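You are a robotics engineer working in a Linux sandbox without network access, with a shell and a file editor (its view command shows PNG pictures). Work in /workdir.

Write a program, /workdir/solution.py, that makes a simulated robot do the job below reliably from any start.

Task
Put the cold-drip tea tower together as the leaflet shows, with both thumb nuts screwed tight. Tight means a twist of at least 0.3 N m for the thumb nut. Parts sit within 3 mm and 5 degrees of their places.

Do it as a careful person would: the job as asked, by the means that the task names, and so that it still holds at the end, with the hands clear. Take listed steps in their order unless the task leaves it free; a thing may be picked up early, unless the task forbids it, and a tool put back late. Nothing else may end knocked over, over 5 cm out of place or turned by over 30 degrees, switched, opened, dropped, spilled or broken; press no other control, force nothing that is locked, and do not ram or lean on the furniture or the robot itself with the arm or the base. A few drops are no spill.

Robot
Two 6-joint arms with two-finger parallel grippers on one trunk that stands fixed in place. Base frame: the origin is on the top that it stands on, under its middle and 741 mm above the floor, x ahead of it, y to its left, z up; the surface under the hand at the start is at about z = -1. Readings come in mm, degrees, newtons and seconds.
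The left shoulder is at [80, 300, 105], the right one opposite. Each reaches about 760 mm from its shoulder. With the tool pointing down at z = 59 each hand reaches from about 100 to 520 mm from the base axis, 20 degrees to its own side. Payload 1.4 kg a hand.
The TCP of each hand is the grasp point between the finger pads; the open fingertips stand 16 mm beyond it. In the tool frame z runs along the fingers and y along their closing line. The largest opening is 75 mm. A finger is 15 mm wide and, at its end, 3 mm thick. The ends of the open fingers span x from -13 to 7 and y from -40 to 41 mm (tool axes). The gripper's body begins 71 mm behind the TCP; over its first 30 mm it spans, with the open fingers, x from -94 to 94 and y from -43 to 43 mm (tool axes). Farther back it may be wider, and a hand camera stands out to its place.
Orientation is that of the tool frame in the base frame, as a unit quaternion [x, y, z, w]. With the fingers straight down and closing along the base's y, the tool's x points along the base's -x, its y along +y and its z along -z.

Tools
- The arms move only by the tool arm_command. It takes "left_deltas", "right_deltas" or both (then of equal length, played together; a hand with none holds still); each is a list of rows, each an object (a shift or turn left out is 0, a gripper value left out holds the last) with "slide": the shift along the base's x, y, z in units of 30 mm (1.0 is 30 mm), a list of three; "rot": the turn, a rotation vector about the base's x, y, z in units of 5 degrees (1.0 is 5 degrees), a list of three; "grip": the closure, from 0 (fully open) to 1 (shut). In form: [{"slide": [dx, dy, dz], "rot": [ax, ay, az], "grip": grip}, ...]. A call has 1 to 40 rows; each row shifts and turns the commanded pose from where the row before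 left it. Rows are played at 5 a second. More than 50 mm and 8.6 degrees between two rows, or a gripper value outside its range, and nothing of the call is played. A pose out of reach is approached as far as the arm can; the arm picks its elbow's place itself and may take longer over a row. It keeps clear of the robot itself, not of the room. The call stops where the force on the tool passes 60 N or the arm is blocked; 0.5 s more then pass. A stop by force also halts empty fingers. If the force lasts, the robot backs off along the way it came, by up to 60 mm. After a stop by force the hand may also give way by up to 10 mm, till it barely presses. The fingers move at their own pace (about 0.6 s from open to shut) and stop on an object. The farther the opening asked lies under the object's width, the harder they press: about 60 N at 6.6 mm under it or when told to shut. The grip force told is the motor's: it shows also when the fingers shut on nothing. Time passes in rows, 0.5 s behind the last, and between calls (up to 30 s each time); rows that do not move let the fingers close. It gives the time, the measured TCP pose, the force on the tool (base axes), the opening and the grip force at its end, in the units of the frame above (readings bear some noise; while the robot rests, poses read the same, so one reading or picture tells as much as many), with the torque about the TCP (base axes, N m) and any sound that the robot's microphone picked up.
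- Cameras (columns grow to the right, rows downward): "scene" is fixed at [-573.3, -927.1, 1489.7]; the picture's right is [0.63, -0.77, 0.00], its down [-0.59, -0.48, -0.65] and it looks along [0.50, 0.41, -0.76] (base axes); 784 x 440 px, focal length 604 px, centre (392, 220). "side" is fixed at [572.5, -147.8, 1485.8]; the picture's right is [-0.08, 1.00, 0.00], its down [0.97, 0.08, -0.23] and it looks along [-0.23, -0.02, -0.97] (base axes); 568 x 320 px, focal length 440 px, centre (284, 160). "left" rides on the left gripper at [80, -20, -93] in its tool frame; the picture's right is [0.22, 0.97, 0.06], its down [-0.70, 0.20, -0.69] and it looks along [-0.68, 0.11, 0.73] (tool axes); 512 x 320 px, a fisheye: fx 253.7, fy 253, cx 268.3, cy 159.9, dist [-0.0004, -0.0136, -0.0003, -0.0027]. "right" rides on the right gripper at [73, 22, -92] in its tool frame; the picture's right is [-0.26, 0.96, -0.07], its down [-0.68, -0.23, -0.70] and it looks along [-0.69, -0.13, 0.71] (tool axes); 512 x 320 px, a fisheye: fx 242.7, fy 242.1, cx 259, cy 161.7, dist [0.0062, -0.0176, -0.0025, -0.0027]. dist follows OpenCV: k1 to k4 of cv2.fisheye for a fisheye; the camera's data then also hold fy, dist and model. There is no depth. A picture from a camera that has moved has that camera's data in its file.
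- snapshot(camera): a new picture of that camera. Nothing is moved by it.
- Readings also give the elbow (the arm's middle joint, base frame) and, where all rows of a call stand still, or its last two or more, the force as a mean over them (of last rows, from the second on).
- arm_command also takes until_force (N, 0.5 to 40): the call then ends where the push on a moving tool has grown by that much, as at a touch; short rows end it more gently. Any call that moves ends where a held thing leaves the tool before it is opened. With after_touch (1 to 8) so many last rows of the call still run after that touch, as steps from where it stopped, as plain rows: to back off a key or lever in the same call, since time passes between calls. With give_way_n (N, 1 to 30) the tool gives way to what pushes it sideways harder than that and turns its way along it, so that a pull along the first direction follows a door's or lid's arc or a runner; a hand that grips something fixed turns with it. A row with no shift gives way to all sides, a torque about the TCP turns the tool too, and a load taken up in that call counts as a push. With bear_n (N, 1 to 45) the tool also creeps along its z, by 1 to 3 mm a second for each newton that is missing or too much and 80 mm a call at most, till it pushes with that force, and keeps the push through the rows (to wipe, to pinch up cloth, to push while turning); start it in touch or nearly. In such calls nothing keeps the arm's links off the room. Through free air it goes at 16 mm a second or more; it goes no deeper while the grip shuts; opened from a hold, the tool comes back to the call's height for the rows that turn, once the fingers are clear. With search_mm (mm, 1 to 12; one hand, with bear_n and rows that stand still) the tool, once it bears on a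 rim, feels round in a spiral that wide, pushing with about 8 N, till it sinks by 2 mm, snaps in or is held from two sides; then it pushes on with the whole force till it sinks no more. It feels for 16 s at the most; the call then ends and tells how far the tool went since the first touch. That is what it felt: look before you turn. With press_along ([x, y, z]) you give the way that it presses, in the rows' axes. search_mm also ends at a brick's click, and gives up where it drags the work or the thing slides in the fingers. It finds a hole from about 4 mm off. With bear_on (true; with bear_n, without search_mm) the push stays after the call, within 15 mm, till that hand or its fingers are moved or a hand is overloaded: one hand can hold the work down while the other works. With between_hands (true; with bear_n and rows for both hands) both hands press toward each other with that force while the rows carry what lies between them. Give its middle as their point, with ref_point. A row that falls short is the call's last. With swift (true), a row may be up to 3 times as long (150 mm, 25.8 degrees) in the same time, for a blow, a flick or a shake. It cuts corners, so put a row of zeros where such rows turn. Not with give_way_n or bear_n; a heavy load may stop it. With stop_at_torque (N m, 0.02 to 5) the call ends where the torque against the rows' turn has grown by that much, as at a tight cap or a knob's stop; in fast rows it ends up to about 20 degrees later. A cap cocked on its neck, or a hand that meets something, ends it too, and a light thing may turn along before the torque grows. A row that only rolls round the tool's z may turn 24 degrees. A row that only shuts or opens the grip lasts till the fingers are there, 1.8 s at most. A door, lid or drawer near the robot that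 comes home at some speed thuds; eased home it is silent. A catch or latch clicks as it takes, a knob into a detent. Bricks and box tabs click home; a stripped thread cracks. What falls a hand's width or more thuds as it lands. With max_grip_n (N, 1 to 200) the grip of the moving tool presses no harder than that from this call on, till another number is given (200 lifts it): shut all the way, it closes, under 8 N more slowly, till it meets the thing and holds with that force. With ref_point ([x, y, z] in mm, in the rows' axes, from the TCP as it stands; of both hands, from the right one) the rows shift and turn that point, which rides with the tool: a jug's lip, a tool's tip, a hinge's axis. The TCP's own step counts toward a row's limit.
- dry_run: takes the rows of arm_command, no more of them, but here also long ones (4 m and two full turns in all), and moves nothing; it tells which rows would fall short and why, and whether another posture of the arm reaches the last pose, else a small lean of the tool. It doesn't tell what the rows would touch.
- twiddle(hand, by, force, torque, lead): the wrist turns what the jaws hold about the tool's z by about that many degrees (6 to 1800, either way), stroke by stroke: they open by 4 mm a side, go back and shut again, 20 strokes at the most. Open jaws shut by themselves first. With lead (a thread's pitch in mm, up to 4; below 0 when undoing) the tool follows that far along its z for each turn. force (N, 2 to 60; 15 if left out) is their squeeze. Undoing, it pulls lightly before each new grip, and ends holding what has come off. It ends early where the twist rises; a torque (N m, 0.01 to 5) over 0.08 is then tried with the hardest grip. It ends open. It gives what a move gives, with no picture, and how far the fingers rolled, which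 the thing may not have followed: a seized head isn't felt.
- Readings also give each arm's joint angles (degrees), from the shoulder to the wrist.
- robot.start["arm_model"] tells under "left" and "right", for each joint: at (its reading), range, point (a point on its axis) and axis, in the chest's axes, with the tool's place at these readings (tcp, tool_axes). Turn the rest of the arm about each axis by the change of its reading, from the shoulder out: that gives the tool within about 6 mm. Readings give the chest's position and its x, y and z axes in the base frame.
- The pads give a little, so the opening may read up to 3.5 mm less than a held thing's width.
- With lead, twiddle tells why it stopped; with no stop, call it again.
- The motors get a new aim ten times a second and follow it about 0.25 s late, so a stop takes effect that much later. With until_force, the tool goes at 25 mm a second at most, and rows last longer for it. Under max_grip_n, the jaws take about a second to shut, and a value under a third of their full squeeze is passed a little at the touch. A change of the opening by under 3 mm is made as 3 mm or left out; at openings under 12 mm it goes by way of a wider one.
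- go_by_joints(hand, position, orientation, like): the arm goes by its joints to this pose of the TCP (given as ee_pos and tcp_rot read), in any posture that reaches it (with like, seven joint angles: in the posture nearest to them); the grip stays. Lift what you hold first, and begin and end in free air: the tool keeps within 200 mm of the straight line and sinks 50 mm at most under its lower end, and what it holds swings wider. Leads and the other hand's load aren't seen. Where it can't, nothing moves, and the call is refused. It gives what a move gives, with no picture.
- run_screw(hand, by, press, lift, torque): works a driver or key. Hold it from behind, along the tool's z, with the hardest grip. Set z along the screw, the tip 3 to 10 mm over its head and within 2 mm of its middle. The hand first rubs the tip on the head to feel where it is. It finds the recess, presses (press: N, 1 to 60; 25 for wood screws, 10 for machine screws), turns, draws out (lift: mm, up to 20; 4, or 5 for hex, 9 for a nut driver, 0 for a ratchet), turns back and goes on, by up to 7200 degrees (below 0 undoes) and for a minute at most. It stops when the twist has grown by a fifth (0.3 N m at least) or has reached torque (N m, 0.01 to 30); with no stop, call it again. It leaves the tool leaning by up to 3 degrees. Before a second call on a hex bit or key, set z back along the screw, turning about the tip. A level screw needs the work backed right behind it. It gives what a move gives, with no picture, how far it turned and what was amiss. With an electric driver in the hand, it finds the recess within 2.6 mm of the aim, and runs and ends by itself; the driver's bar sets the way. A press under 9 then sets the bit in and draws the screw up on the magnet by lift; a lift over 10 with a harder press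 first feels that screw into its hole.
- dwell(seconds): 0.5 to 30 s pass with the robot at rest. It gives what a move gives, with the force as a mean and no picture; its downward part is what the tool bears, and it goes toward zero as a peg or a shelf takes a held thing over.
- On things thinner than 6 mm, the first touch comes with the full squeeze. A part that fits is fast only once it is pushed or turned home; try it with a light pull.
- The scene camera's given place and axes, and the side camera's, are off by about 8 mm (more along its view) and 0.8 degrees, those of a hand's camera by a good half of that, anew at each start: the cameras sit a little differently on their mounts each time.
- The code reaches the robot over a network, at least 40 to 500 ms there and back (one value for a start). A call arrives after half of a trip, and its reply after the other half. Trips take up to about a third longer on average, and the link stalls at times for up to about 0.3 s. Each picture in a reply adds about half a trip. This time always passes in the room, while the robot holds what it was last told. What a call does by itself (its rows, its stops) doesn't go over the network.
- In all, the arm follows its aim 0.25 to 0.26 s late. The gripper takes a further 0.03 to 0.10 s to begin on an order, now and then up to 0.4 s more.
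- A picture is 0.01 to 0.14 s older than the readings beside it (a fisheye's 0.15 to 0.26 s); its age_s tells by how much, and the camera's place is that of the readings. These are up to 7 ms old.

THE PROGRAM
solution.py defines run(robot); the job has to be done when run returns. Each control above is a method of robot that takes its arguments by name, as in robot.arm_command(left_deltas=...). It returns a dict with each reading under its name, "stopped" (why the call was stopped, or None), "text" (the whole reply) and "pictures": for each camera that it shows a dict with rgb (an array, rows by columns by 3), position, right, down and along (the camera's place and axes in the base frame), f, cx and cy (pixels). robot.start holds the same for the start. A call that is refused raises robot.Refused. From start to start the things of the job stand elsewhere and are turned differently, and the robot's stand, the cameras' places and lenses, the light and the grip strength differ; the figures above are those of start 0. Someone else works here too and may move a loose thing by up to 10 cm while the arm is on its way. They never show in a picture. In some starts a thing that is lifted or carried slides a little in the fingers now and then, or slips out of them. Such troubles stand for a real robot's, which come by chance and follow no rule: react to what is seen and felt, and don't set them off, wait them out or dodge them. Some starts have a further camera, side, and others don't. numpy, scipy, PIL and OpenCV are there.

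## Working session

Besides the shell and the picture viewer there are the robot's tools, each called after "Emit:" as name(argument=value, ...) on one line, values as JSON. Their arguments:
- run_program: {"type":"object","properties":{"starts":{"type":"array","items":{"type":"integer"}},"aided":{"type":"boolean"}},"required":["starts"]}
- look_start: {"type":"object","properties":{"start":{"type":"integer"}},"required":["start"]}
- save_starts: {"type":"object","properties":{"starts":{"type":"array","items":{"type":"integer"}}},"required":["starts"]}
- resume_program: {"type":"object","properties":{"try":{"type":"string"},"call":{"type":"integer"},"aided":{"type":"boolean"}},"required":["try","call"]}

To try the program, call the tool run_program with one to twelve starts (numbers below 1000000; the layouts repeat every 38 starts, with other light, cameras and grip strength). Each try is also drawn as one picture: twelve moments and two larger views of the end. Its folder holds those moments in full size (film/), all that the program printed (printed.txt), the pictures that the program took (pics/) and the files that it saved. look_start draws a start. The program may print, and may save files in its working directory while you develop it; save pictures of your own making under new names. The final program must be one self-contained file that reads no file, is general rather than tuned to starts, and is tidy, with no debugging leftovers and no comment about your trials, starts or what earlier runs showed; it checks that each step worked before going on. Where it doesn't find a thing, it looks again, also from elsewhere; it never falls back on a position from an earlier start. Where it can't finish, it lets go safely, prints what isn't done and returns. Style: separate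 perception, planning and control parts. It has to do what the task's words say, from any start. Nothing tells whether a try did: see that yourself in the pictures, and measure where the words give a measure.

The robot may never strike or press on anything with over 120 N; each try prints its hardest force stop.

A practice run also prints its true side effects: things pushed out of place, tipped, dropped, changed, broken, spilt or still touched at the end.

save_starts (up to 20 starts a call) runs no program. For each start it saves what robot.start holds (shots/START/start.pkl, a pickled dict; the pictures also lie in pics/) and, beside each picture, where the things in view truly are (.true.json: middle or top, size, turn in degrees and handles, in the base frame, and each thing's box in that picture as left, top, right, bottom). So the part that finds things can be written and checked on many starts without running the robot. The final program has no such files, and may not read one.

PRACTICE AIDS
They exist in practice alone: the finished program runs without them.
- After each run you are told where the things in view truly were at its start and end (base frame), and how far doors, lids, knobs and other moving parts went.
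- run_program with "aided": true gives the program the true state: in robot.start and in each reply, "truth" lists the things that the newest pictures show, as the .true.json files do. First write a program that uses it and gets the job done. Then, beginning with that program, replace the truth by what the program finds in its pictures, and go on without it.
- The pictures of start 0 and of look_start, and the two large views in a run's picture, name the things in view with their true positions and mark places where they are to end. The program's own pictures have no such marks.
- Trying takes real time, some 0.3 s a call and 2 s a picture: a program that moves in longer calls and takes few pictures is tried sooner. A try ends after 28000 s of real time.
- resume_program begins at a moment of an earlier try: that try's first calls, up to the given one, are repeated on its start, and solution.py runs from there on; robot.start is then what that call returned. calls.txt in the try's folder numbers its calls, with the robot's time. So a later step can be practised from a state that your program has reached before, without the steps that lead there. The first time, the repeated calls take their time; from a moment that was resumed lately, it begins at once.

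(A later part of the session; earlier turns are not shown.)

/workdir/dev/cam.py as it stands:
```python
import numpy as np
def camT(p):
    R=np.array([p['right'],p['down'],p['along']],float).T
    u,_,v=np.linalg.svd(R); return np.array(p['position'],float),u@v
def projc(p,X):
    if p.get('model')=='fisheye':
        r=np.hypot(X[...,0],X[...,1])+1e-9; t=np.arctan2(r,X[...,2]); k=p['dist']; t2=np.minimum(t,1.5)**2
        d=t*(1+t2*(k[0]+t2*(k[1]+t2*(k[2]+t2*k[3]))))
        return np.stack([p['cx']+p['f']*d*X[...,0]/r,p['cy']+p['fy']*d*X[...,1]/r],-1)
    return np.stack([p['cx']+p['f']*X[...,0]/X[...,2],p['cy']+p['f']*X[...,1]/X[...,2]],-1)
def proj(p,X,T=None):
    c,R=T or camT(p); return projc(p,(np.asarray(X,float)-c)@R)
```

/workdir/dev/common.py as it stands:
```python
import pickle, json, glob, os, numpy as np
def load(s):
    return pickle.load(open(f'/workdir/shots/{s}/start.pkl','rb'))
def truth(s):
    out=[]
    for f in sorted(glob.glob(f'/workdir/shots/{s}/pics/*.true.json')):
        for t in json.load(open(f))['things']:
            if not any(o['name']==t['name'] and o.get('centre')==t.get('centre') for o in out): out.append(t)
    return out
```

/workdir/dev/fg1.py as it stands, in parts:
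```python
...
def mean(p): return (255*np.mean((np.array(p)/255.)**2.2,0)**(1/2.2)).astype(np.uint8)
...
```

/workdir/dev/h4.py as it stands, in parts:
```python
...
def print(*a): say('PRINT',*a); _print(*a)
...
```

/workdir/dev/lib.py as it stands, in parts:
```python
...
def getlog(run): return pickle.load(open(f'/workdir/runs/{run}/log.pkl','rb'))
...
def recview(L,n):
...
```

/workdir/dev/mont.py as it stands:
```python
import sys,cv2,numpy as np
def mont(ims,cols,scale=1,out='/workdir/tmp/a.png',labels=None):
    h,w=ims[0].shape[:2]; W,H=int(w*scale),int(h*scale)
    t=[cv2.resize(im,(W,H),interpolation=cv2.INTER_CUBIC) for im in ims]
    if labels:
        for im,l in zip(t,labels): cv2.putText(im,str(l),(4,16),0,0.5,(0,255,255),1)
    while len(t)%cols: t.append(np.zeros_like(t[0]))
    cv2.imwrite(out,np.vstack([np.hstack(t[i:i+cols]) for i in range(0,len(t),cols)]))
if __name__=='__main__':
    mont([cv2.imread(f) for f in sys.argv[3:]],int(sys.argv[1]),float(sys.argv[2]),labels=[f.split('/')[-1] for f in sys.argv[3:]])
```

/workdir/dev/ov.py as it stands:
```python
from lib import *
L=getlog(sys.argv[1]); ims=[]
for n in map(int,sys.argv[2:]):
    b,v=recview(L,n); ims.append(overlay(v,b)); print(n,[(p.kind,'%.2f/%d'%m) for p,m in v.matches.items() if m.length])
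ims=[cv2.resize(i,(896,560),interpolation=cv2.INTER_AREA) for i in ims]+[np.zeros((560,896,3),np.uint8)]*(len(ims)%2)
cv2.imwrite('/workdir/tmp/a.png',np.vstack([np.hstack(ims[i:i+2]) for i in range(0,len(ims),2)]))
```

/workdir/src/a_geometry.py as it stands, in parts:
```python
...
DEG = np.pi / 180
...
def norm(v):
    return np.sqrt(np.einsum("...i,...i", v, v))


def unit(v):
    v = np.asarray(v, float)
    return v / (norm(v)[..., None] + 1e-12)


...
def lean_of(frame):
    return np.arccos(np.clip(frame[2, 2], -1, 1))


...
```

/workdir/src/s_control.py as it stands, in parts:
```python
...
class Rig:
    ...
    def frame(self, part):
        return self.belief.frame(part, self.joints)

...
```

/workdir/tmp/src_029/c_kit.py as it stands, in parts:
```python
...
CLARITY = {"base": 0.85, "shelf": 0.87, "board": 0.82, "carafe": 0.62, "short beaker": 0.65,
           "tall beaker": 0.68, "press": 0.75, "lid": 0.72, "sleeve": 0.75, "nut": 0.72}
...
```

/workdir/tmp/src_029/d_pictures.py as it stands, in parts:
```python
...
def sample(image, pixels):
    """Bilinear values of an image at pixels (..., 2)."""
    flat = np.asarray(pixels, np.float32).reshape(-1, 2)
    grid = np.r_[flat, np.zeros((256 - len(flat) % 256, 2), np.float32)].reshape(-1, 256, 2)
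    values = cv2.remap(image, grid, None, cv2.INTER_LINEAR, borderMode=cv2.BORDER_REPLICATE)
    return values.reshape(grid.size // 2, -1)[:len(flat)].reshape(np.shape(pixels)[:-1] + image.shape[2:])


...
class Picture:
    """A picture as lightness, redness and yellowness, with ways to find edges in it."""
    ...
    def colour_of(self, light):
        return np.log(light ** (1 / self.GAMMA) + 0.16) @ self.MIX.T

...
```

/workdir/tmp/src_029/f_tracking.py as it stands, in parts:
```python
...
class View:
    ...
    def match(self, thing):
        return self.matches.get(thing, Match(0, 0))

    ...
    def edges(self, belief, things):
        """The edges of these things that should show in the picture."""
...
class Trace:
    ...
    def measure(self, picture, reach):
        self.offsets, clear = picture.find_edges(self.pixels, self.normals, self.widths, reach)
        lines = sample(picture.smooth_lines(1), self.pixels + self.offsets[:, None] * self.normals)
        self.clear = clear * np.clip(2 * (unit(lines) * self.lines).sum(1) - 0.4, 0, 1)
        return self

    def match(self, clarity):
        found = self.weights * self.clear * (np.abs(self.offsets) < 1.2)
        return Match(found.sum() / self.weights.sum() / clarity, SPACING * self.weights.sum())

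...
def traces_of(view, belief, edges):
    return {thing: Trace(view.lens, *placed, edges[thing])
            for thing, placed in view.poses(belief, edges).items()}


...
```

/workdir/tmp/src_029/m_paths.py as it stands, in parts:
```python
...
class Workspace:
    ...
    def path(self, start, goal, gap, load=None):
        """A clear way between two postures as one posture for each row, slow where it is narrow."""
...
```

```bash
cd /workdir/dev && cat lib.py && cat h4.py && cat ../src/g_finding.py
```

```text
import os; os.environ['OPENBLAS_NUM_THREADS']='1'
import glob as _g
for _f in sorted(_g.glob('/workdir/src/*.py'))+['/workdir/dev/aid.py']: exec(compile(open(_f).read(),_f,'exec'))
import pickle,json,glob,os,sys,time
from common import load,truth
from cam import camT,proj,projc
from mont import mont
np.set_printoptions(precision=2,suppress=True,linewidth=200)
rpose=read_pose
def getlog(run): return pickle.load(open(f'/workdir/runs/{run}/log.pkl','rb'))
LENS={}
def logview(L,n):
    o=L[n][2]; d=o['rec']; shot=dict(o['pictures'][d['hand']])
    if isinstance(shot['rgb'],str): shot['rgb']=np.ascontiguousarray(cv2.imread(shot['rgb'])[...,::-1])
    return View(d['hand'],LENS.setdefault((id(L),d['hand']),Lens(shot)),d['joints'],d['gaps'],Picture(shot['rgb']))
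def setparts(b,parts):
    for p,(k,c,l) in zip(b.kit,parts): p.carrier=b.kit[c] if isinstance(c,int) else c; p.local=l
def recview(L,n):
    d=L[n][2]['rec']; b=Belief(L[0][2]); b.covariance*=0; v=logview(L,n)
    if 'matches' in d:
        setparts(b,d['parts']); b.state=d['state'].copy(); v.matches={p:Match(*m) for p,m in zip(b.kit,d['matches'])}; return b,v
    P=[]
    for k,c,l in d['parts']: P.append([p for p in b.kit if p.kind==k and p not in P][0])
    b.state[:62]=d['state'][:62]
    for i,(p,(k,c,l)) in enumerate(zip(P,d['parts'])): p.carrier=P[c] if isinstance(c,int) else c; p.local=l; b.state[p.slot]=d['state'][62+6*i:68+6*i]
    return b,v
def ck(run,tag='0'):
    d=pickle.load(open(f'/workdir/runs/{run}/ck_{tag}.pkl','rb')); b=Belief(getlog(run)[0][2]); setparts(b,d['parts']); b.state,b.covariance=d['state'],d['cov']; H={}
    for k,v in d['heaps'].items(): H[k]=Heap.__new__(Heap); H[k].__dict__.update(v)
    return b,H
def report(b,T):
    O=tobjs(T,tscale(T)); out=[]
    for p in b.kit:
        if not p.located: out.append(p.kind+':MISSING'); continue
        k,G=min(O,key=lambda o:norm(o[1][:2,3]-b.frame(p)[:2,3])+5*(o[0]!=p.kind)); d=norm(G[:2,3]-b.frame(p)[:2,3])
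        out.append('%.0f'%d if k==p.kind and d<12 else '%s:?(%s %.0f)'%(p.kind,k,d))
    return ' '.join(out)
def profile(b,v,part,R,z0,z1,k=12):
    F,s=v.poses(b,[part])[part]; eye=inverse(F)[:3,3]; side=unit(np.cross(EZ,eye))
    x,z=np.meshgrid(np.arange(-R,R,1/k),np.arange(z1,z0,-1/k)); P=x[...,None]*side+z[...,None]*EZ
    u=v.lens.project(apply(F,P.reshape(-1,3)*s)).reshape(x.shape+(2,)).astype(np.float32)
    im=cv2.remap(np.clip(255*(v.picture.rgb[...,::-1]/255.)**.7,0,255).astype(np.uint8),u,None,cv2.INTER_CUBIC)
    pts=part.shape.outline(eye/s)[0]; n=unit(eye*[1,1,0]); e=eye/s; t=(-e@n)/((pts-e)@n); q=e+t[:,None]*(pts-e)
    for p in q: cv2.circle(im,(int((p@side+R)*k),int((z1-p[2])*k)),1,(255,0,255),-1)
    for zz in range(int(np.ceil(z0/5)*5),int(z1),5): cv2.line(im,(0,int((z1-zz)*k)),(8,int((z1-zz)*k)),(0,255,255)); cv2.putText(im,str(zz),(10,int((z1-zz)*k)+4),0,.35,(0,255,255))
    return im
def world(st):
    s0=load(st); T=truth(st); b=Belief(s0); s=tscale(T); b.state[60]=s; b.state[61]=tlevel(T,s)
    for k,F in tobjs(T,s): b.put([p for p in b.kit if p.kind==k and not p.located][0],TABLE,F,on_table(1))
    reg=(TruthTerrain(T).distance((CELLS+20*EZ).reshape(-1,3)).reshape(CELLS.shape[:2])<8)|(CELLS[...,1]<min(-520,min(F[1,3] for k,F in tobjs(T,s))-70))
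    return s0,T,b,[Heap(reg,150,295)]

import pickle,os,traceback
np.set_printoptions(precision=1,suppress=True,linewidth=200,floatmode='fixed')
def say(*a): open('notes.txt','a').write(' '.join(str(x) for x in a)+'\n')
_print=print
def print(*a): say('PRINT',*a); _print(*a)
class Spy:
    def __init__(s,r): s.r=r; s.start=r.start; s.Refused=r.Refused; s.log=[('start',{},r.start)]; s.last=r.start; s.truth=r.start.get('truth',[])
    def __getattr__(s,name):
        def f(**k):
            o=getattr(s.r,name)(**k); c=dict(o); c['pictures']={}; c['real']=time.time()
            if name=='snapshot':
                os.makedirs('rgb',exist_ok=True); h=k['camera']; cv2.imwrite('rgb/%04d.png'%len(s.log),o['pictures'][h]['rgb'][...,::-1]); c['pictures'][h]={**o['pictures'][h],'rgb':os.path.abspath('rgb/%04d.png'%len(s.log))}
            s.log.append((name,k,c)); s.truth=o.get('truth',s.truth)
            if 'time' in o: s.last=o
            if o.get('stopped') or 'out of reach' in o['text'] or 'sound' in o['text'] or 'heard' in o['text']: say('  !!',len(s.log)-1,name,[l[:150] for l in o['text'].split('\n') if not l.startswith(('left_','right_','chest','time')) and 'joints allow' not in l])
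            return o
        return f
def tcmp(rig,part):
    F=rig.frame(part); c=apply(F,(0,0,part.shape.height*rig.belief.scale/2)); T=[t for t in rig.robot.truth if KIND.get(t['name'])==part.kind]
    if not T: return ''
    t=min(T,key=lambda t:norm(np.array(t['centre'])-c)); return 'err%s%s'%(c-t['centre'],' tilt%s'%t['tilt'] if t.get('tilt') else '')
def placings(b): return [(p.kind,b.kit.index(p.carrier) if isinstance(p.carrier,Part) else p.carrier,p.local) for p in b.kit]
_look=Rig.look
def look(s,hand,*a,**k):
    v=_look(s,hand,*a,**k); n=len(s.robot.log)-1; b=s.belief
    s.robot.log[-1][2]['rec']=dict(hand=hand,joints=v.joints,gaps=v.gaps,state=b.state.copy(),parts=placings(b),matches=[tuple(v.match(p)) for p in b.kit]); txt=''
    for p in b.parts:
        if p.carrier in HANDS or (a and p in a[0]):
            R=inverse(s.frame(b.base))@s.frame(p) if b.base.located else pose(); m=v.match(p)
            txt+=' | %s %d%%/%d %s lean %.1f %s'%(p.kind,100*m.share,m.length,R[:3,3]/b.scale,lean_of(R)/DEG,tcmp(s,p))
    if v.match(b.base).length: txt+=' | base %d%% %s'%(100*v.match(b.base).share,tcmp(s,b.base))
    say('  look',n,hand[0],'t%.0f gap%.1f'%(s.robot.last['time'],s.arms[hand].gap),np.array(s.arms[hand].reply[hand+'_wrist_force']),txt)
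    return v
Rig.look=look
_send=Arm.send
def send(s,*a,**k):
    c=s.command; r=_send(s,*a,**k); s.robot.log[-1][2].update(cmd=c,lag=s.lag); return r
Arm.send=send
def checkpoint(rig,tag,**more):
    r=rig.robot; b=rig.belief
    d=dict(n=len(r.log)-1,state=b.state,cov=b.covariance,parts=placings(b),more=more,
           arms={h:{k:getattr(a,k) for k in('command','read_joints','slack','lag')} for h,a in rig.arms.items()},heaps={k:h.__dict__ for k,h in rig.heaps.items() if isinstance(k,str)})
    pickle.dump(d,open('ck_%s.pkl'%tag,'wb')); say('CHECKPOINT',tag,d['n'])
def restore_belief(b,d):
    for p,(k,c,l) in zip(b.kit,d['parts']): p.carrier=b.kit[c] if isinstance(c,int) else c; p.local=l
    b.state,b.covariance=d['state'],d['cov']; H={}
    for k,v in d['heaps'].items(): H[k]=Heap.__new__(Heap); H[k].__dict__.update(v)
    return H
def resume(robot,run,tag):
    d=pickle.load(open('/workdir/runs/%s/ck_%s.pkl'%(run,tag),'rb')); L=pickle.load(open('/workdir/runs/%s/log.pkl'%run,'rb'))[:d['n']+1]
    robot.start=L[0][2]; robot.log=L; rig=Rig(robot); rig.heaps=restore_belief(rig.belief,d); rig.finger_looks=dict.fromkeys(HANDS,0)
    robot.last=[o for _,_,o in L if 'left_ee_pos' in o][-1]; robot.truth=[o.get('truth',[]) for _,_,o in L][-1]
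    for h in HANDS: rig.arms[h].__dict__.update(d['arms'][h]); rig.arms[h].reply=robot.last
    return rig,d['more']
_run=run
def run(robot):
    spy=Spy(robot); t0=time.time()
    try: main(spy)
    except Exception: say(traceback.format_exc()); _print(traceback.format_exc()[-400:])
    finally:
        pickle.dump(spy.log,open('log.pkl','wb')); import resource; say('real',time.time()-t0,'MB',resource.getrusage(0).ru_maxrss//1024)


# =============================================================================
# Perception: finding parts on the table
# =============================================================================

def grid(low, high, step):
    """Points (x, y, 0) in rows along x."""
    x, y = np.meshgrid(*(np.arange(a, b + step / 2, step) for a, b in zip(low, high)))
    return np.dstack([x, y, 0 * x])


CELL = 4.0
CELLS = grid((-80, -900), (800, 900), CELL)
ARM_PLATES = foot_distance(CELLS) < 0
BOARD_SPOTS = grid((-45, -9), (45, 9), 18).reshape(-1, 3) + 10 * EZ


def at_cells(image, points):
    """The values that a map of the table has under some points."""
    return sample(np.asarray(image, np.float32), (points - CELLS[0, 0])[..., :2] / CELL)


def view_quality(rays):
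    """How well a spot on the table shows at the end of a ray from a camera."""
    distance = norm(rays)
    return np.minimum(300 / distance, 1.3) ** 2 * np.clip(-2 * rays[..., 2] / distance, 0, 1)


def hand_tint(belief, view):
    """The colour of the brighter half of the hand in a picture."""
    pixels = grid((0, 0), view.lens.size, 4)[..., :2]
    hand = ~past_the_hand(view.lens, belief.mount(view.hand), view.gaps[view.hand], view.lens.rays(pixels))
    tints = sample(view.picture.tints(), pixels[ndimage.binary_erosion(hand & view.lens.shows(pixels), iterations=3)])
    return tuple(np.median(tints[tints[:, 0] >= np.median(tints[:, 0])], 0))


def top_view(belief, view):
    """For each cell of the table: how bare it looks, how well it is in view, and whether no part hides it."""
    camera = view.camera(belief)
    if view.table is None:
        pixels = grid((0, 0), view.lens.size, 4)[..., :2]
        rays = view.lens.rays(pixels)
        depth = (camera[2, 3] - belief.level) / np.maximum(-rays @ camera[2, :3], 0.1)
        free = view.unblocked(belief, rays * depth[..., None])
        view.table = view.picture.bareness(view.lens.grey, pixels[free]), np.float32(free)
    (bare, free), open_sight = view.table, np.ones_like(view.table[1])
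    for part, (frame, scale) in view.poses(belief, belief.parts).items():
        for corners in (apply(frame, scale * hull) for hull in part.shape.hulls):
            if corners[:, 2].min() > 0:
                cv2.fillConvexPoly(open_sight, cv2.convexHull(np.int32(view.lens.project(corners) / 4 + 0.5)), 0)
    spots = CELLS + (belief.level + 8) * EZ
    pixels = view.lens.project(apply(inverse(camera), spots))
    shown = (sample(free, pixels / 4) > 0.99) & ~ARM_PLATES
    return sample(bare, pixels), shown * view_quality(spots - camera[:3, 3]), sample(open_sight, pixels / 4) > 0.99


def beside_parts(belief, parts, points):
    """The level distance from points on the table to the nearest of some parts that stand on it."""
    flat, best = points.reshape(-1, 3) * [1, 1, 0], np.full(points.shape[:-1], 999.0)
    for part in parts:
        frame = belief.frame(part)
        local = apply(inverse(frame), flat + (frame[2, 3] + 4) * EZ) / belief.scale
        best = np.minimum(best, belief.scale * part.shape.distance(local).reshape(best.shape))
    return best


class Finder:
    """Looks for parts in a set of views: first as blots on the bare table, then by their edges."""

    WITHIN_REACH = (np.abs(CELLS[..., 1]) < 760) & (np.abs(CELLS[..., 0] - 370) < 370)
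    PROPPED = np.array([0, 0, 3, 4 * DEG, 4 * DEG, 0])

    def __init__(self, tracker, views, region=True):
        self.tracker, self.belief, self.views = tracker, tracker.belief, views
        self.region = region & self.WITHIN_REACH
        for view in views:
            if view.table is None:
                view.lens.hand_tints.add(hand_tint(self.belief, view))
        looks, self.qualities, open_sight = np.swapaxes([top_view(self.belief, view) for view in views], 0, 1)
        self.cover = (self.qualities * open_sight).sum(0)
        self.bare = (looks * self.qualities * open_sight).sum(0) / (self.cover + 1e-6)
        self.apart = beside_parts(self.belief, [p for p in self.belief.parts if p.carrier == TABLE], CELLS)

    def blot_scores(self, inside, around):
        """How much the table is covered under one mask and bare under another, about each cell."""
        known, means = (self.cover > 0.08) & (self.apart > 3), []
        for mask, otherwise in ((inside, 1.3), (around, 0.5)):
            total, share = (cv2.filter2D(np.float32(image), -1, mask / mask.sum())
                            for image in (known * self.bare, known))
            means.append((total + 0.4 * (1 - share) * otherwise) / (0.4 + 0.6 * share))
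        inner, outer = means
        return np.maximum(1 - inner / (outer + 0.01), 0) ** 2 * np.minimum(outer, 1) ** 4 * (self.apart > 8)

    def peaks(self, scores, yaws, most):
        best, which = blur(np.max(scores, 0), 1.2), np.argmax(scores, 0)
        cells = np.argwhere((best == ndimage.maximum_filter(best, 13)) & (best > 0.03) & self.region)
        return [upright(CELLS[cell], yaws[which[cell]])
                for cell in sorted(map(tuple, cells), key=lambda cell: -best[cell])[:most]]

    def guesses(self, kind):
        """Poses, in the table's frame, at which a kind of part might stand."""
        shape, scale = SHAPES[kind], self.belief.scale
        window = grid((-140, -140), (140, 140), CELL) / scale
        if shape.radius > 50:
            yaws, rim = np.arange(0, 180, 4) * DEG, 14 if kind == "base" else 6
            away = [shape.distance(apply(upright(4 * EZ, -yaw), window)).T for yaw in yaws]
            return self.peaks([self.blot_scores(d <= 0, (d > rim) & (d < rim + 14)) for d in away], yaws, 6)
        away = norm(window)
        frames = self.peaks([self.blot_scores(away < r, (away > 1.7 * r) & (away < 1.7 * r + 14))
                             for r in (12, 17, 22)], [0, 0, 0], 11)
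        for board in self.belief.parts:
            if (board.kind, kind) == ("board", "sleeve"):
                frames += list(self.belief.local(board) @ pose(BOARD_SPOTS * scale))
        return frames

    def fallen_guesses(self, kind, spots):
        """Poses at which a kind of part might lie on its side."""
        headings = upright((0, 0, 0), np.arange(0, 180 if kind == "sleeve" else 360, 30) * DEG)
        return [spot @ heading @ rest for rest in fallen_poses(kind, self.belief.scale)
                for spot in spots for heading in headings]

    def try_at(self, part, local, doubt=1.0, most_views=3):
        """Fits a part near a pose in the views that show it best, and tells how well it fits."""
        belief = self.belief
        spots = local[:3, 3] + part.shape.radius * grid((-0.6, -0.6), (0.6, 0.6), 0.3)
        quality = np.array([at_cells(each, spots).mean() for each in self.qualities])
        wide, matches = part is belief.base, [Match(0, 25)]
        belief.put(part, TABLE, shifted(local, belief.level * EZ),
                   on_table(12 if wide else 5, 4 * DEG * (part.shape.radius > 50)))
        if has_fallen(local):
            belief.loosen(part, self.PROPPED + doubt * on_table(12, 10 * DEG), apply(local, part.shape.middle))
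        for i in np.argsort(-quality)[:min((quality > 0.03).sum(), 8 if wide else most_views)]:
            belief.arm_moved(self.views[i].hand, np.inf)
            self.tracker.fit(self.views[i], [part])
            matches.append(self.views[i].match(part))
            if Match.pooled(matches[1:]).share < 0.36 and matches[-1].missed:
                break
        return Match.pooled(matches)

    def locate(self, parts, fallen=False):
        """Tries each kind at each guess, and shares out the sites so that the parts fit best."""
        record, sites, gains, poses = self.belief.saved(), [], collections.defaultdict(float), {}
        for part in {part.kind: part for part in parts}.values():
            spots = self.guesses(part.kind)
            for guess in spots + self.fallen_guesses(part.kind, spots * fallen):
                gain = (self.try_at(part, guess).share - 0.62) * (1 if part.kind in ("nut", "lid") else 2)
                local = self.belief.local(part)
                self.belief.restore(record)
                if gain > 0:
                    middle = apply(local, part.shape.middle)[:2]
                    site = ([norm(middle - other) < 24 for other in sites] + [True]).index(True)
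                    sites += [middle] * (site == len(sites))
                    if gain > gains[part.kind, site]:
                        gains[part.kind, site], poses[part.kind, site] = gain, local
        table = np.array([[gains[part.kind, site] for site in range(len(sites))] for part in parts])
        for i, site in zip(*linear_sum_assignment(table.reshape(len(parts), len(sites)), maximize=True)):
            if table[i, site] > 0:
                self.try_at(parts[i], poses[parts[i].kind, site], 0.2)

    def reconsider(self, part):
        """Chooses anew among all the ways in which a part can rest at its place."""
        belief, record, fits = self.belief, self.belief.saved(), []
        spot = pose(apply(belief.local(part), part.shape.middle * belief.scale) * [1, 1, 0])
        for guess in [spot] + self.fallen_guesses(part.kind, [spot]):
            match, local = self.try_at(part, guess, 0.7, 6), belief.local(part)
            fits.append((match.surplus - 0.4 * match.length * abs(lean_of(local) - lean_of(guess)), local))
            belief.restore(record)
        self.try_at(part, max(fits, key=lambda fit: fit[0])[1], 0.2, 6)
```

```bash
cd /workdir/dev && python ov.py 029_start95 350 352 356 360 364 370
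```

```text
350 [('base', '1.01/555'), ('shelf', '0.87/158'), ('shelf', '1.01/267'), ('board', '0.73/409'), ('sleeve', '1.08/210'), ('tall beaker', '0.97/73'), ('short beaker', '0.84/16'), ('carafe', '0.48/10'), ('nut', '1.02/142'), ('nut', '0.75/104')]
352 [('board', '0.48/370'), ('sleeve', '0.86/166'), ('nut', '1.37/126')]
356 [('shelf', '0.91/279'), ('board', '0.77/346'), ('sleeve', '0.85/147')]
360 [('board', '0.85/353'), ('sleeve', '1.09/187')]
364 [('shelf', '0.92/78'), ('board', '0.72/388'), ('sleeve', '0.84/169')]
370 [('base', '1.05/355'), ('shelf', '1.14/15'), ('board', '0.59/316'), ('sleeve', '1.01/182'), ('carafe', '0.73/4'), ('nut', '0.79/89')]
```

View /workdir/tmp/a.png

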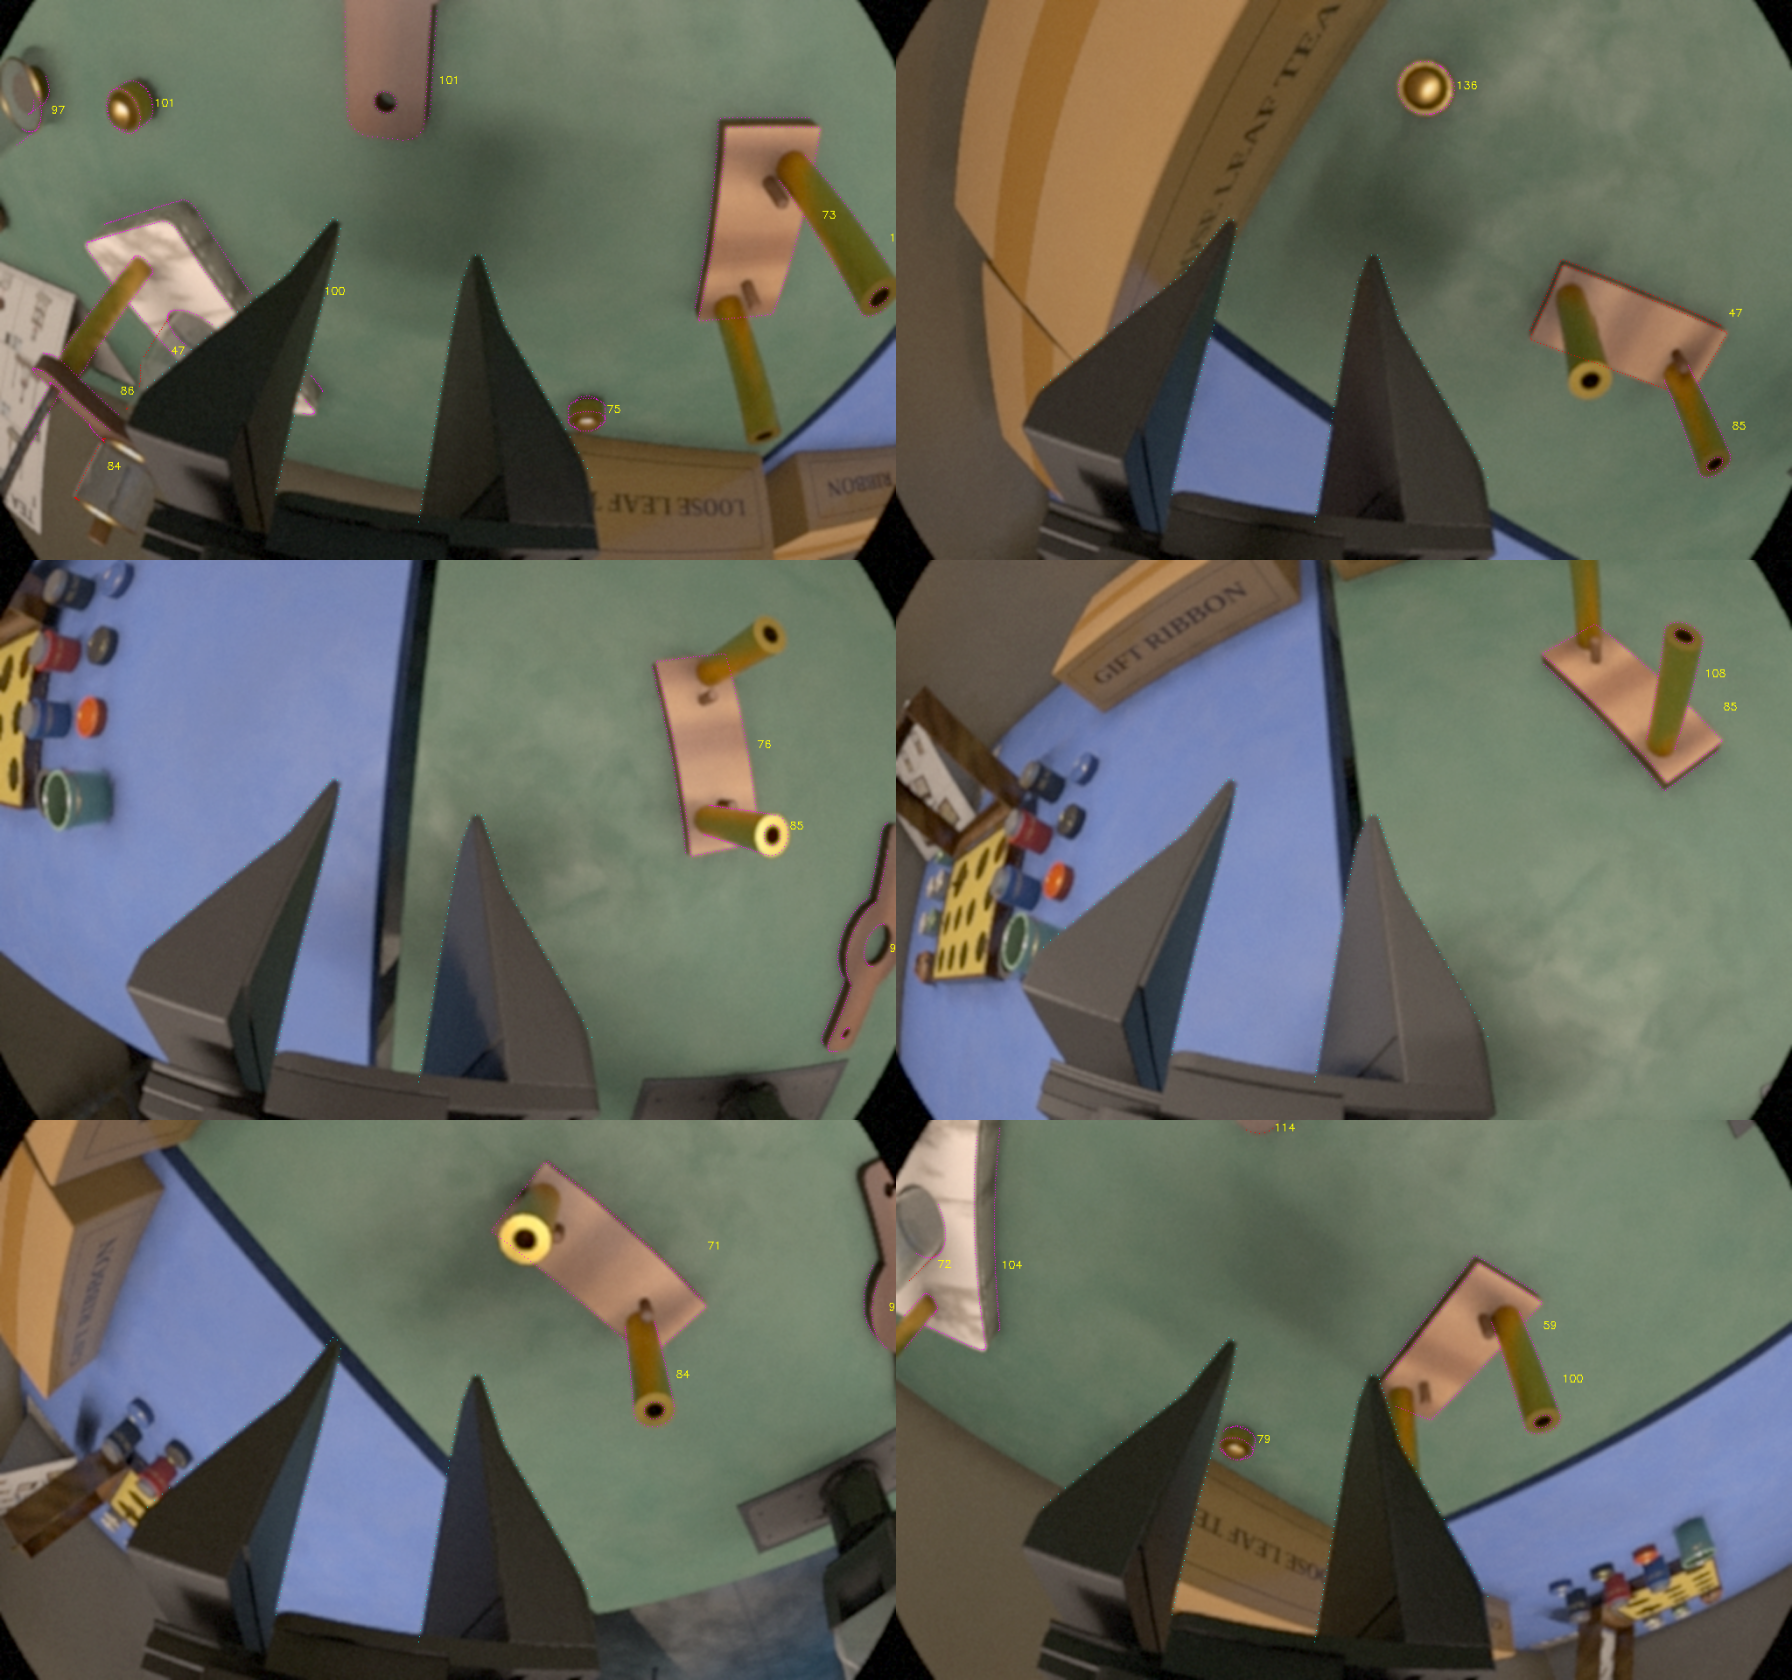

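```bash
cd /workdir/dev && cat > v1.py <<'E'
from lib import *
L=getlog('029_start95')
for n in (339,348,352,356):
    b,v=recview(L,n)
    for p in b.kit:
        if p.kind in('board','sleeve') and p.located: print(n,p.kind,b.frame(p)[:3,3],lean_of(b.frame(p))/DEG)
b,v=recview(L,339)
print('grain',v.picture.grain)
S=[p for p in b.kit if p.kind=='sleeve']
E=v.edges(b,S)
for p,t in traces_of(v,b,E).items():
    t.measure(v.picture,2)
    print(np.c_[t.pixels,t.stuffs,t.weights,t.offsets,t.clear][::4])
print(CLARITY)
E
python v1.py
```

```text
339 board [351.83 400.04  -2.73] 0.007978625825534035
339 sleeve [307.71 402.26   8.02] 0.0015828859788362224
339 sleeve [404.17 403.27   8.02] 0.0008299206845673756
348 board [351.84 400.08  -2.76] 0.007115262289062575
348 sleeve [307.68 402.21   7.99] 0.0014245650146375
348 sleeve [404.21 403.36   7.93] 0.006083640788224944
352 board [351.85 400.02  -2.76] 0.0069416494129020505
352 sleeve [307.68 402.17   8.  ] 0.0010838517729643568
356 board [351.85 400.01  -2.76] 0.006670280359196654
356 sleeve [307.89 402.03   7.92] 0.006296579544497714
grain 0.009091750718653202
[[376.84  99.49   1.     0.53  -0.7    0.3 ]
 [383.46 103.9    1.     1.3   -0.2    0.3 ]
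 [395.3  106.83   1.     1.38  -0.7    0.3 ]
 [404.39 106.31   1.     0.66  -0.7    0.3 ]
 [385.99 102.39   7.     1.16   1.8    0.3 ]
 [394.16 104.53   7.     1.34   1.8    0.3 ]
 [398.34 103.17   7.     0.52   1.8    0.  ]
 [392.51 100.01   7.     1.5   -0.03   1.  ]
 [384.71  99.6    7.     0.75  -3.34   0.  ]
 [387.9   10.15   1.     1.06   0.04   1.  ]
 [387.19  19.44   1.     1.12   0.07   1.  ]
 [386.32  29.19   1.     1.17  -0.2    0.3 ]
 [385.28  39.4    1.     1.23  -0.2    0.3 ]
 [384.05  50.08   1.     1.28  -0.2    0.3 ]
 [382.62  61.2    1.     1.34  -0.2    0.3 ]
 [380.97  72.76   1.     1.39  -0.2    0.3 ]
 [379.1   84.72   1.     1.44  -0.7    0.3 ]
 [376.99  97.06   1.     1.49  -0.7    0.3 ]
 [413.75  12.06   1.     1.07   0.08   1.  ]
 [413.55  21.45   1.     1.13  -0.21   1.  ]
 [413.18  31.32   1.     1.18  -0.2    0.3 ]
 [412.62  41.66   1.     1.24   0.2    1.  ]
 [411.85  52.47   1.     1.3    0.08   1.  ]
 [410.86  63.76   1.     1.35   0.09   1.  ]
 [409.62  75.48   1.     1.41   0.27   1.  ]
 [408.13  87.64   1.     1.46  -0.2    0.23]
 [406.35 100.18   1.     1.5   -0.2    0.3 ]]
[[238.06  71.     1.     1.    -0.2    0.3 ]
 [248.2   74.85   1.     1.38  -0.7    0.3 ]
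 [258.62  76.18   1.     0.93  -0.2    0.3 ]
 [235.    67.92   1.     0.41  -0.7    0.3 ]
 [245.    71.99   7.     1.27   1.8    0.3 ]
 [252.81  73.76   7.     1.09   1.3    0.3 ]
 [254.97  72.11   7.     0.7    2.3    0.08]
 [248.15  69.16   7.     1.49   0.01   1.  ]
 [241.96  69.18   7.     0.45   2.3    0.  ]
 [253.42   6.81   1.     1.13  -0.2    0.3 ]
 [250.45  16.19   1.     1.17  -0.2    0.3 ]
 [247.4   25.98   1.     1.22  -0.2    0.3 ]
 [244.29  36.17   1.     1.27   0.3    0.3 ]
 [241.11  46.74   1.     1.31   0.19   0.89]
 [237.89  57.69   1.     1.35  -0.7    0.3 ]
 [281.24   4.71   1.     1.07  -0.2    0.3 ]
 [278.74  13.74   1.     1.12  -0.2    0.3 ]
 [276.13  23.18   1.     1.17  -0.7    0.3 ]
 [273.43  33.03   1.     1.22  -0.7    0.3 ]
 [270.64  43.26   1.     1.26  -0.7    0.3 ]
 [267.77  53.88   1.     1.31  -0.7    0.3 ]
 [264.82  64.85   1.     1.35  -1.2    0.3 ]]
{'base': 0.85, 'shelf': 0.87, 'board': 0.82, 'carafe': 0.62, 'short beaker': 0.65, 'tall beaker': 0.68, 'press': 0.75, 'lid': 0.72, 'sleeve': 0.75, 'nut': 0.72}
```

```bash
cd /workdir/dev && cat > v2.py <<'E'
from lib import *
import multiprocessing as mp
def find2(self, pixels, normals, widths, reach, K=4):
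    steps = np.arange(-np.ceil(reach) - 4, np.ceil(reach) + 4.1, 0.5)
    across, wire = normals[:, None, ::-1] * [1, -1], widths[:, None] > 0
    half = wire * np.maximum(widths[:, None] / 2, 1)
    spots = pixels[:, None] + np.array([steps - half, steps + half])[..., None] * normals[:, None]
    light = sum(sample(self.light, spots + k * across) for k in (-1.3, 0, 1.3)) / 3
    def response(profiles):
        first, second = (profiles[:, :, 4:] - profiles[:, :, :-4]) / 4
        second = np.where(wire[..., None], -second, second)
        return first + second, first - second
    steps, rows = steps[2:-2], np.arange(len(pixels))[:, None]
    change, lopsided = response(self.colour_of(light))
    golden = wire * 0.25 * (change[..., 1] + change[..., 2])
    strength = np.maximum(norm(change) - 0.6 * norm(lopsided) + golden, 0)
    merit = (np.sqrt(strength) * np.exp(-0.7 * (steps / reach) ** 2) * (strength == ndimage.maximum_filter1d(strength, 3)))
    best = merit[:, 5:-5].argmax(1)[:, None] + 5
    height = (strength * (merit > 0))[rows, best][:, 0]
    wanted = change[rows, best] @ self.MIX / (light.mean(0)[rows, best + 2] + 0.005)
    signal = (response(light)[0] * wanted).sum(2)
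    for span in (2,1,1)[:K-1]:
        best = best + signal[rows, best + np.arange(-span, span+1)].argmax(1)[:, None] - span
    left, middle, right = signal[rows, best + np.arange(-1, 2)].T
    fine = 0.25 * (left - right) / np.minimum(left - 2 * middle + right, -1e-9)
    clear = height ** 3 / (height ** 3 + (2.5 * self.grain + 0.006) ** 3)
    return steps[best[:, 0]] + np.clip(fine, -0.3, 0.3), clear * np.where(np.abs(fine) < 0.3, 1, 0.3)
def job(run):
    L=getlog(run); out=[]; ns=[n for n in range(len(L)) if 'rec' in L[n][2]][17::4]; rng=np.random.default_rng(0)
    for n in ns:
        b,v=recview(L,n); E=v.edges(b,b.parts)
        for p,t in traces_of(v,b,E).items():
            row=[]
            for off in (0,1):
                if off: t.pixels=t.pixels+unit(rng.normal(size=2))*12
                for K in (2,3,4):
                    Picture.find_edges=functools.partialmethod(find2,K=K)
                    m=t.measure(v.picture,2).match(CLARITY[p.kind]); row.append(m.share)
            if m.length>80: out.append((run,n,p.kind,row))
    return out
runs=[os.path.basename(r) for r in sorted(glob.glob('/workdir/runs/02[89]_start*')) if os.path.isdir(r)]
R=sum(mp.Pool(8).map(job,runs),[]); pickle.dump(R,open('/workdir/tmp/v2.pkl','wb'))
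for k in CLARITY:
    A=np.array([r[3] for r in R if r[2]==k]); print('%-13s'%k,len(A),'p2',np.percentile(A[:,:3],2,0),'p10',np.percentile(A[:,:3],10,0),'med',np.median(A[:,:3],0),'false med',np.median(A[:,3:],0),'p95',np.percentile(A[:,3:],95,0))
for run in runs:
    A=np.array([r[3] for r in R if r[0]==run and r[2] in('sleeve','nut')]); print(run,np.percentile(A[:,:3],5,0),np.median(A[:,:3],0))
E
nproc; time python v2.py
```

```text
2
base          500 p2 [0.52 0.54 0.54] p10 [0.75 0.78 0.79] med [0.95 0.98 0.98] false med [0.15 0.16 0.16] p95 [0.41 0.41 0.41]
shelf         1197 p2 [0.64 0.66 0.66] p10 [0.76 0.79 0.8 ] med [0.94 0.96 0.97] false med [0.12 0.13 0.13] p95 [0.38 0.39 0.39]
board         290 p2 [0.6  0.64 0.64] p10 [0.8  0.82 0.83] med [1.04 1.08 1.08] false med [0.12 0.13 0.13] p95 [0.46 0.46 0.46]
carafe        135 p2 [0.59 0.6  0.61] p10 [0.72 0.73 0.73] med [1.08 1.09 1.09] false med [0.16 0.16 0.16] p95 [0.49 0.52 0.52]
short beaker  543 p2 [0.5  0.54 0.54] p10 [0.73 0.74 0.75] med [1.07 1.09 1.09] false med [0.15 0.15 0.15] p95 [0.39 0.39 0.39]
tall beaker   349 p2 [0.54 0.57 0.57] p10 [0.66 0.68 0.68] med [0.99 1.   1.  ] false med [0.12 0.13 0.13] p95 [0.37 0.37 0.37]
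press         546 p2 [0.4 0.4 0.4] p10 [0.64 0.65 0.66] med [0.88 0.9  0.91] false med [0.16 0.16 0.16] p95 [0.38 0.38 0.38]
lid           261 p2 [0.57 0.57 0.58] p10 [0.74 0.77 0.78] med [0.91 0.93 0.94] false med [0.13 0.14 0.14] p95 [0.31 0.31 0.31]
sleeve        933 p2 [0.51 0.55 0.55] p10 [0.72 0.81 0.82] med [1.06 1.14 1.16] false med [0.12 0.12 0.13] p95 [0.59 0.65 0.66]
nut           754 p2 [0.38 0.39 0.39] p10 [0.64 0.7  0.71] med [0.86 0.94 0.94] false med [0.13 0.13 0.13] p95 [0.3  0.3  0.31]
028_start52 [0.75 0.76 0.77] [1.06 1.1  1.1 ]
028_start53 [0.6  0.69 0.7 ] [0.89 1.   1.01]
028_start54 [0.56 0.65 0.65] [0.94 1.01 1.04]
028_start55 [0.53 0.66 0.75] [0.83 1.03 1.07]
028_start56 [0.72 0.78 0.78] [1.02 1.05 1.06]
028_start57 [0.77 0.8  0.8 ] [1.08 1.18 1.18]
028_start58 [0.66 0.71 0.73] [0.95 1.05 1.06]
028_start59 [0.63 0.69 0.71] [1.02 1.05 1.06]
028_start60 [0.66 0.75 0.75] [0.89 0.97 1.02]
028_start61 [0.57 0.66 0.7 ] [0.95 1.04 1.06]
028_start62 [0.64 0.75 0.75] [0.87 1.04 1.05]
028_start63 [0.51 0.51 0.51] [0.97 1.05 1.05]
029_start45 [0.5 0.5 0.5] [0.97 1.07 1.08]
029_start65 [0.63 0.67 0.67] [0.9  0.98 0.98]
029_start66 [0.74 0.77 0.8 ] [1.02 1.08 1.08]
029_start67 [0.52 0.62 0.62] [0.99 1.05 1.06]
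029_start68 [0.52 0.56 0.56] [1.04 1.06 1.07]
029_start69 [0.68 0.79 0.8 ] [0.88 1.03 1.07]
029_start70 [0.39 0.42 0.42] [1.09 1.13 1.14]
029_start73 [0.4 0.4 0.4] [0.98 1.   1.  ]
029_start74 [0.67 0.7  0.7 ] [0.94 1.02 1.03]
029_start75 [0.47 0.48 0.48] [0.79 0.85 0.86]
029_start77 [0.55 0.55 0.55] [1.   1.05 1.05]
029_start95 [0.55 0.74 0.79] [0.81 1.14 1.15]
real	0m44.836s
user	1m26.065s
sys	0m1.455s
```

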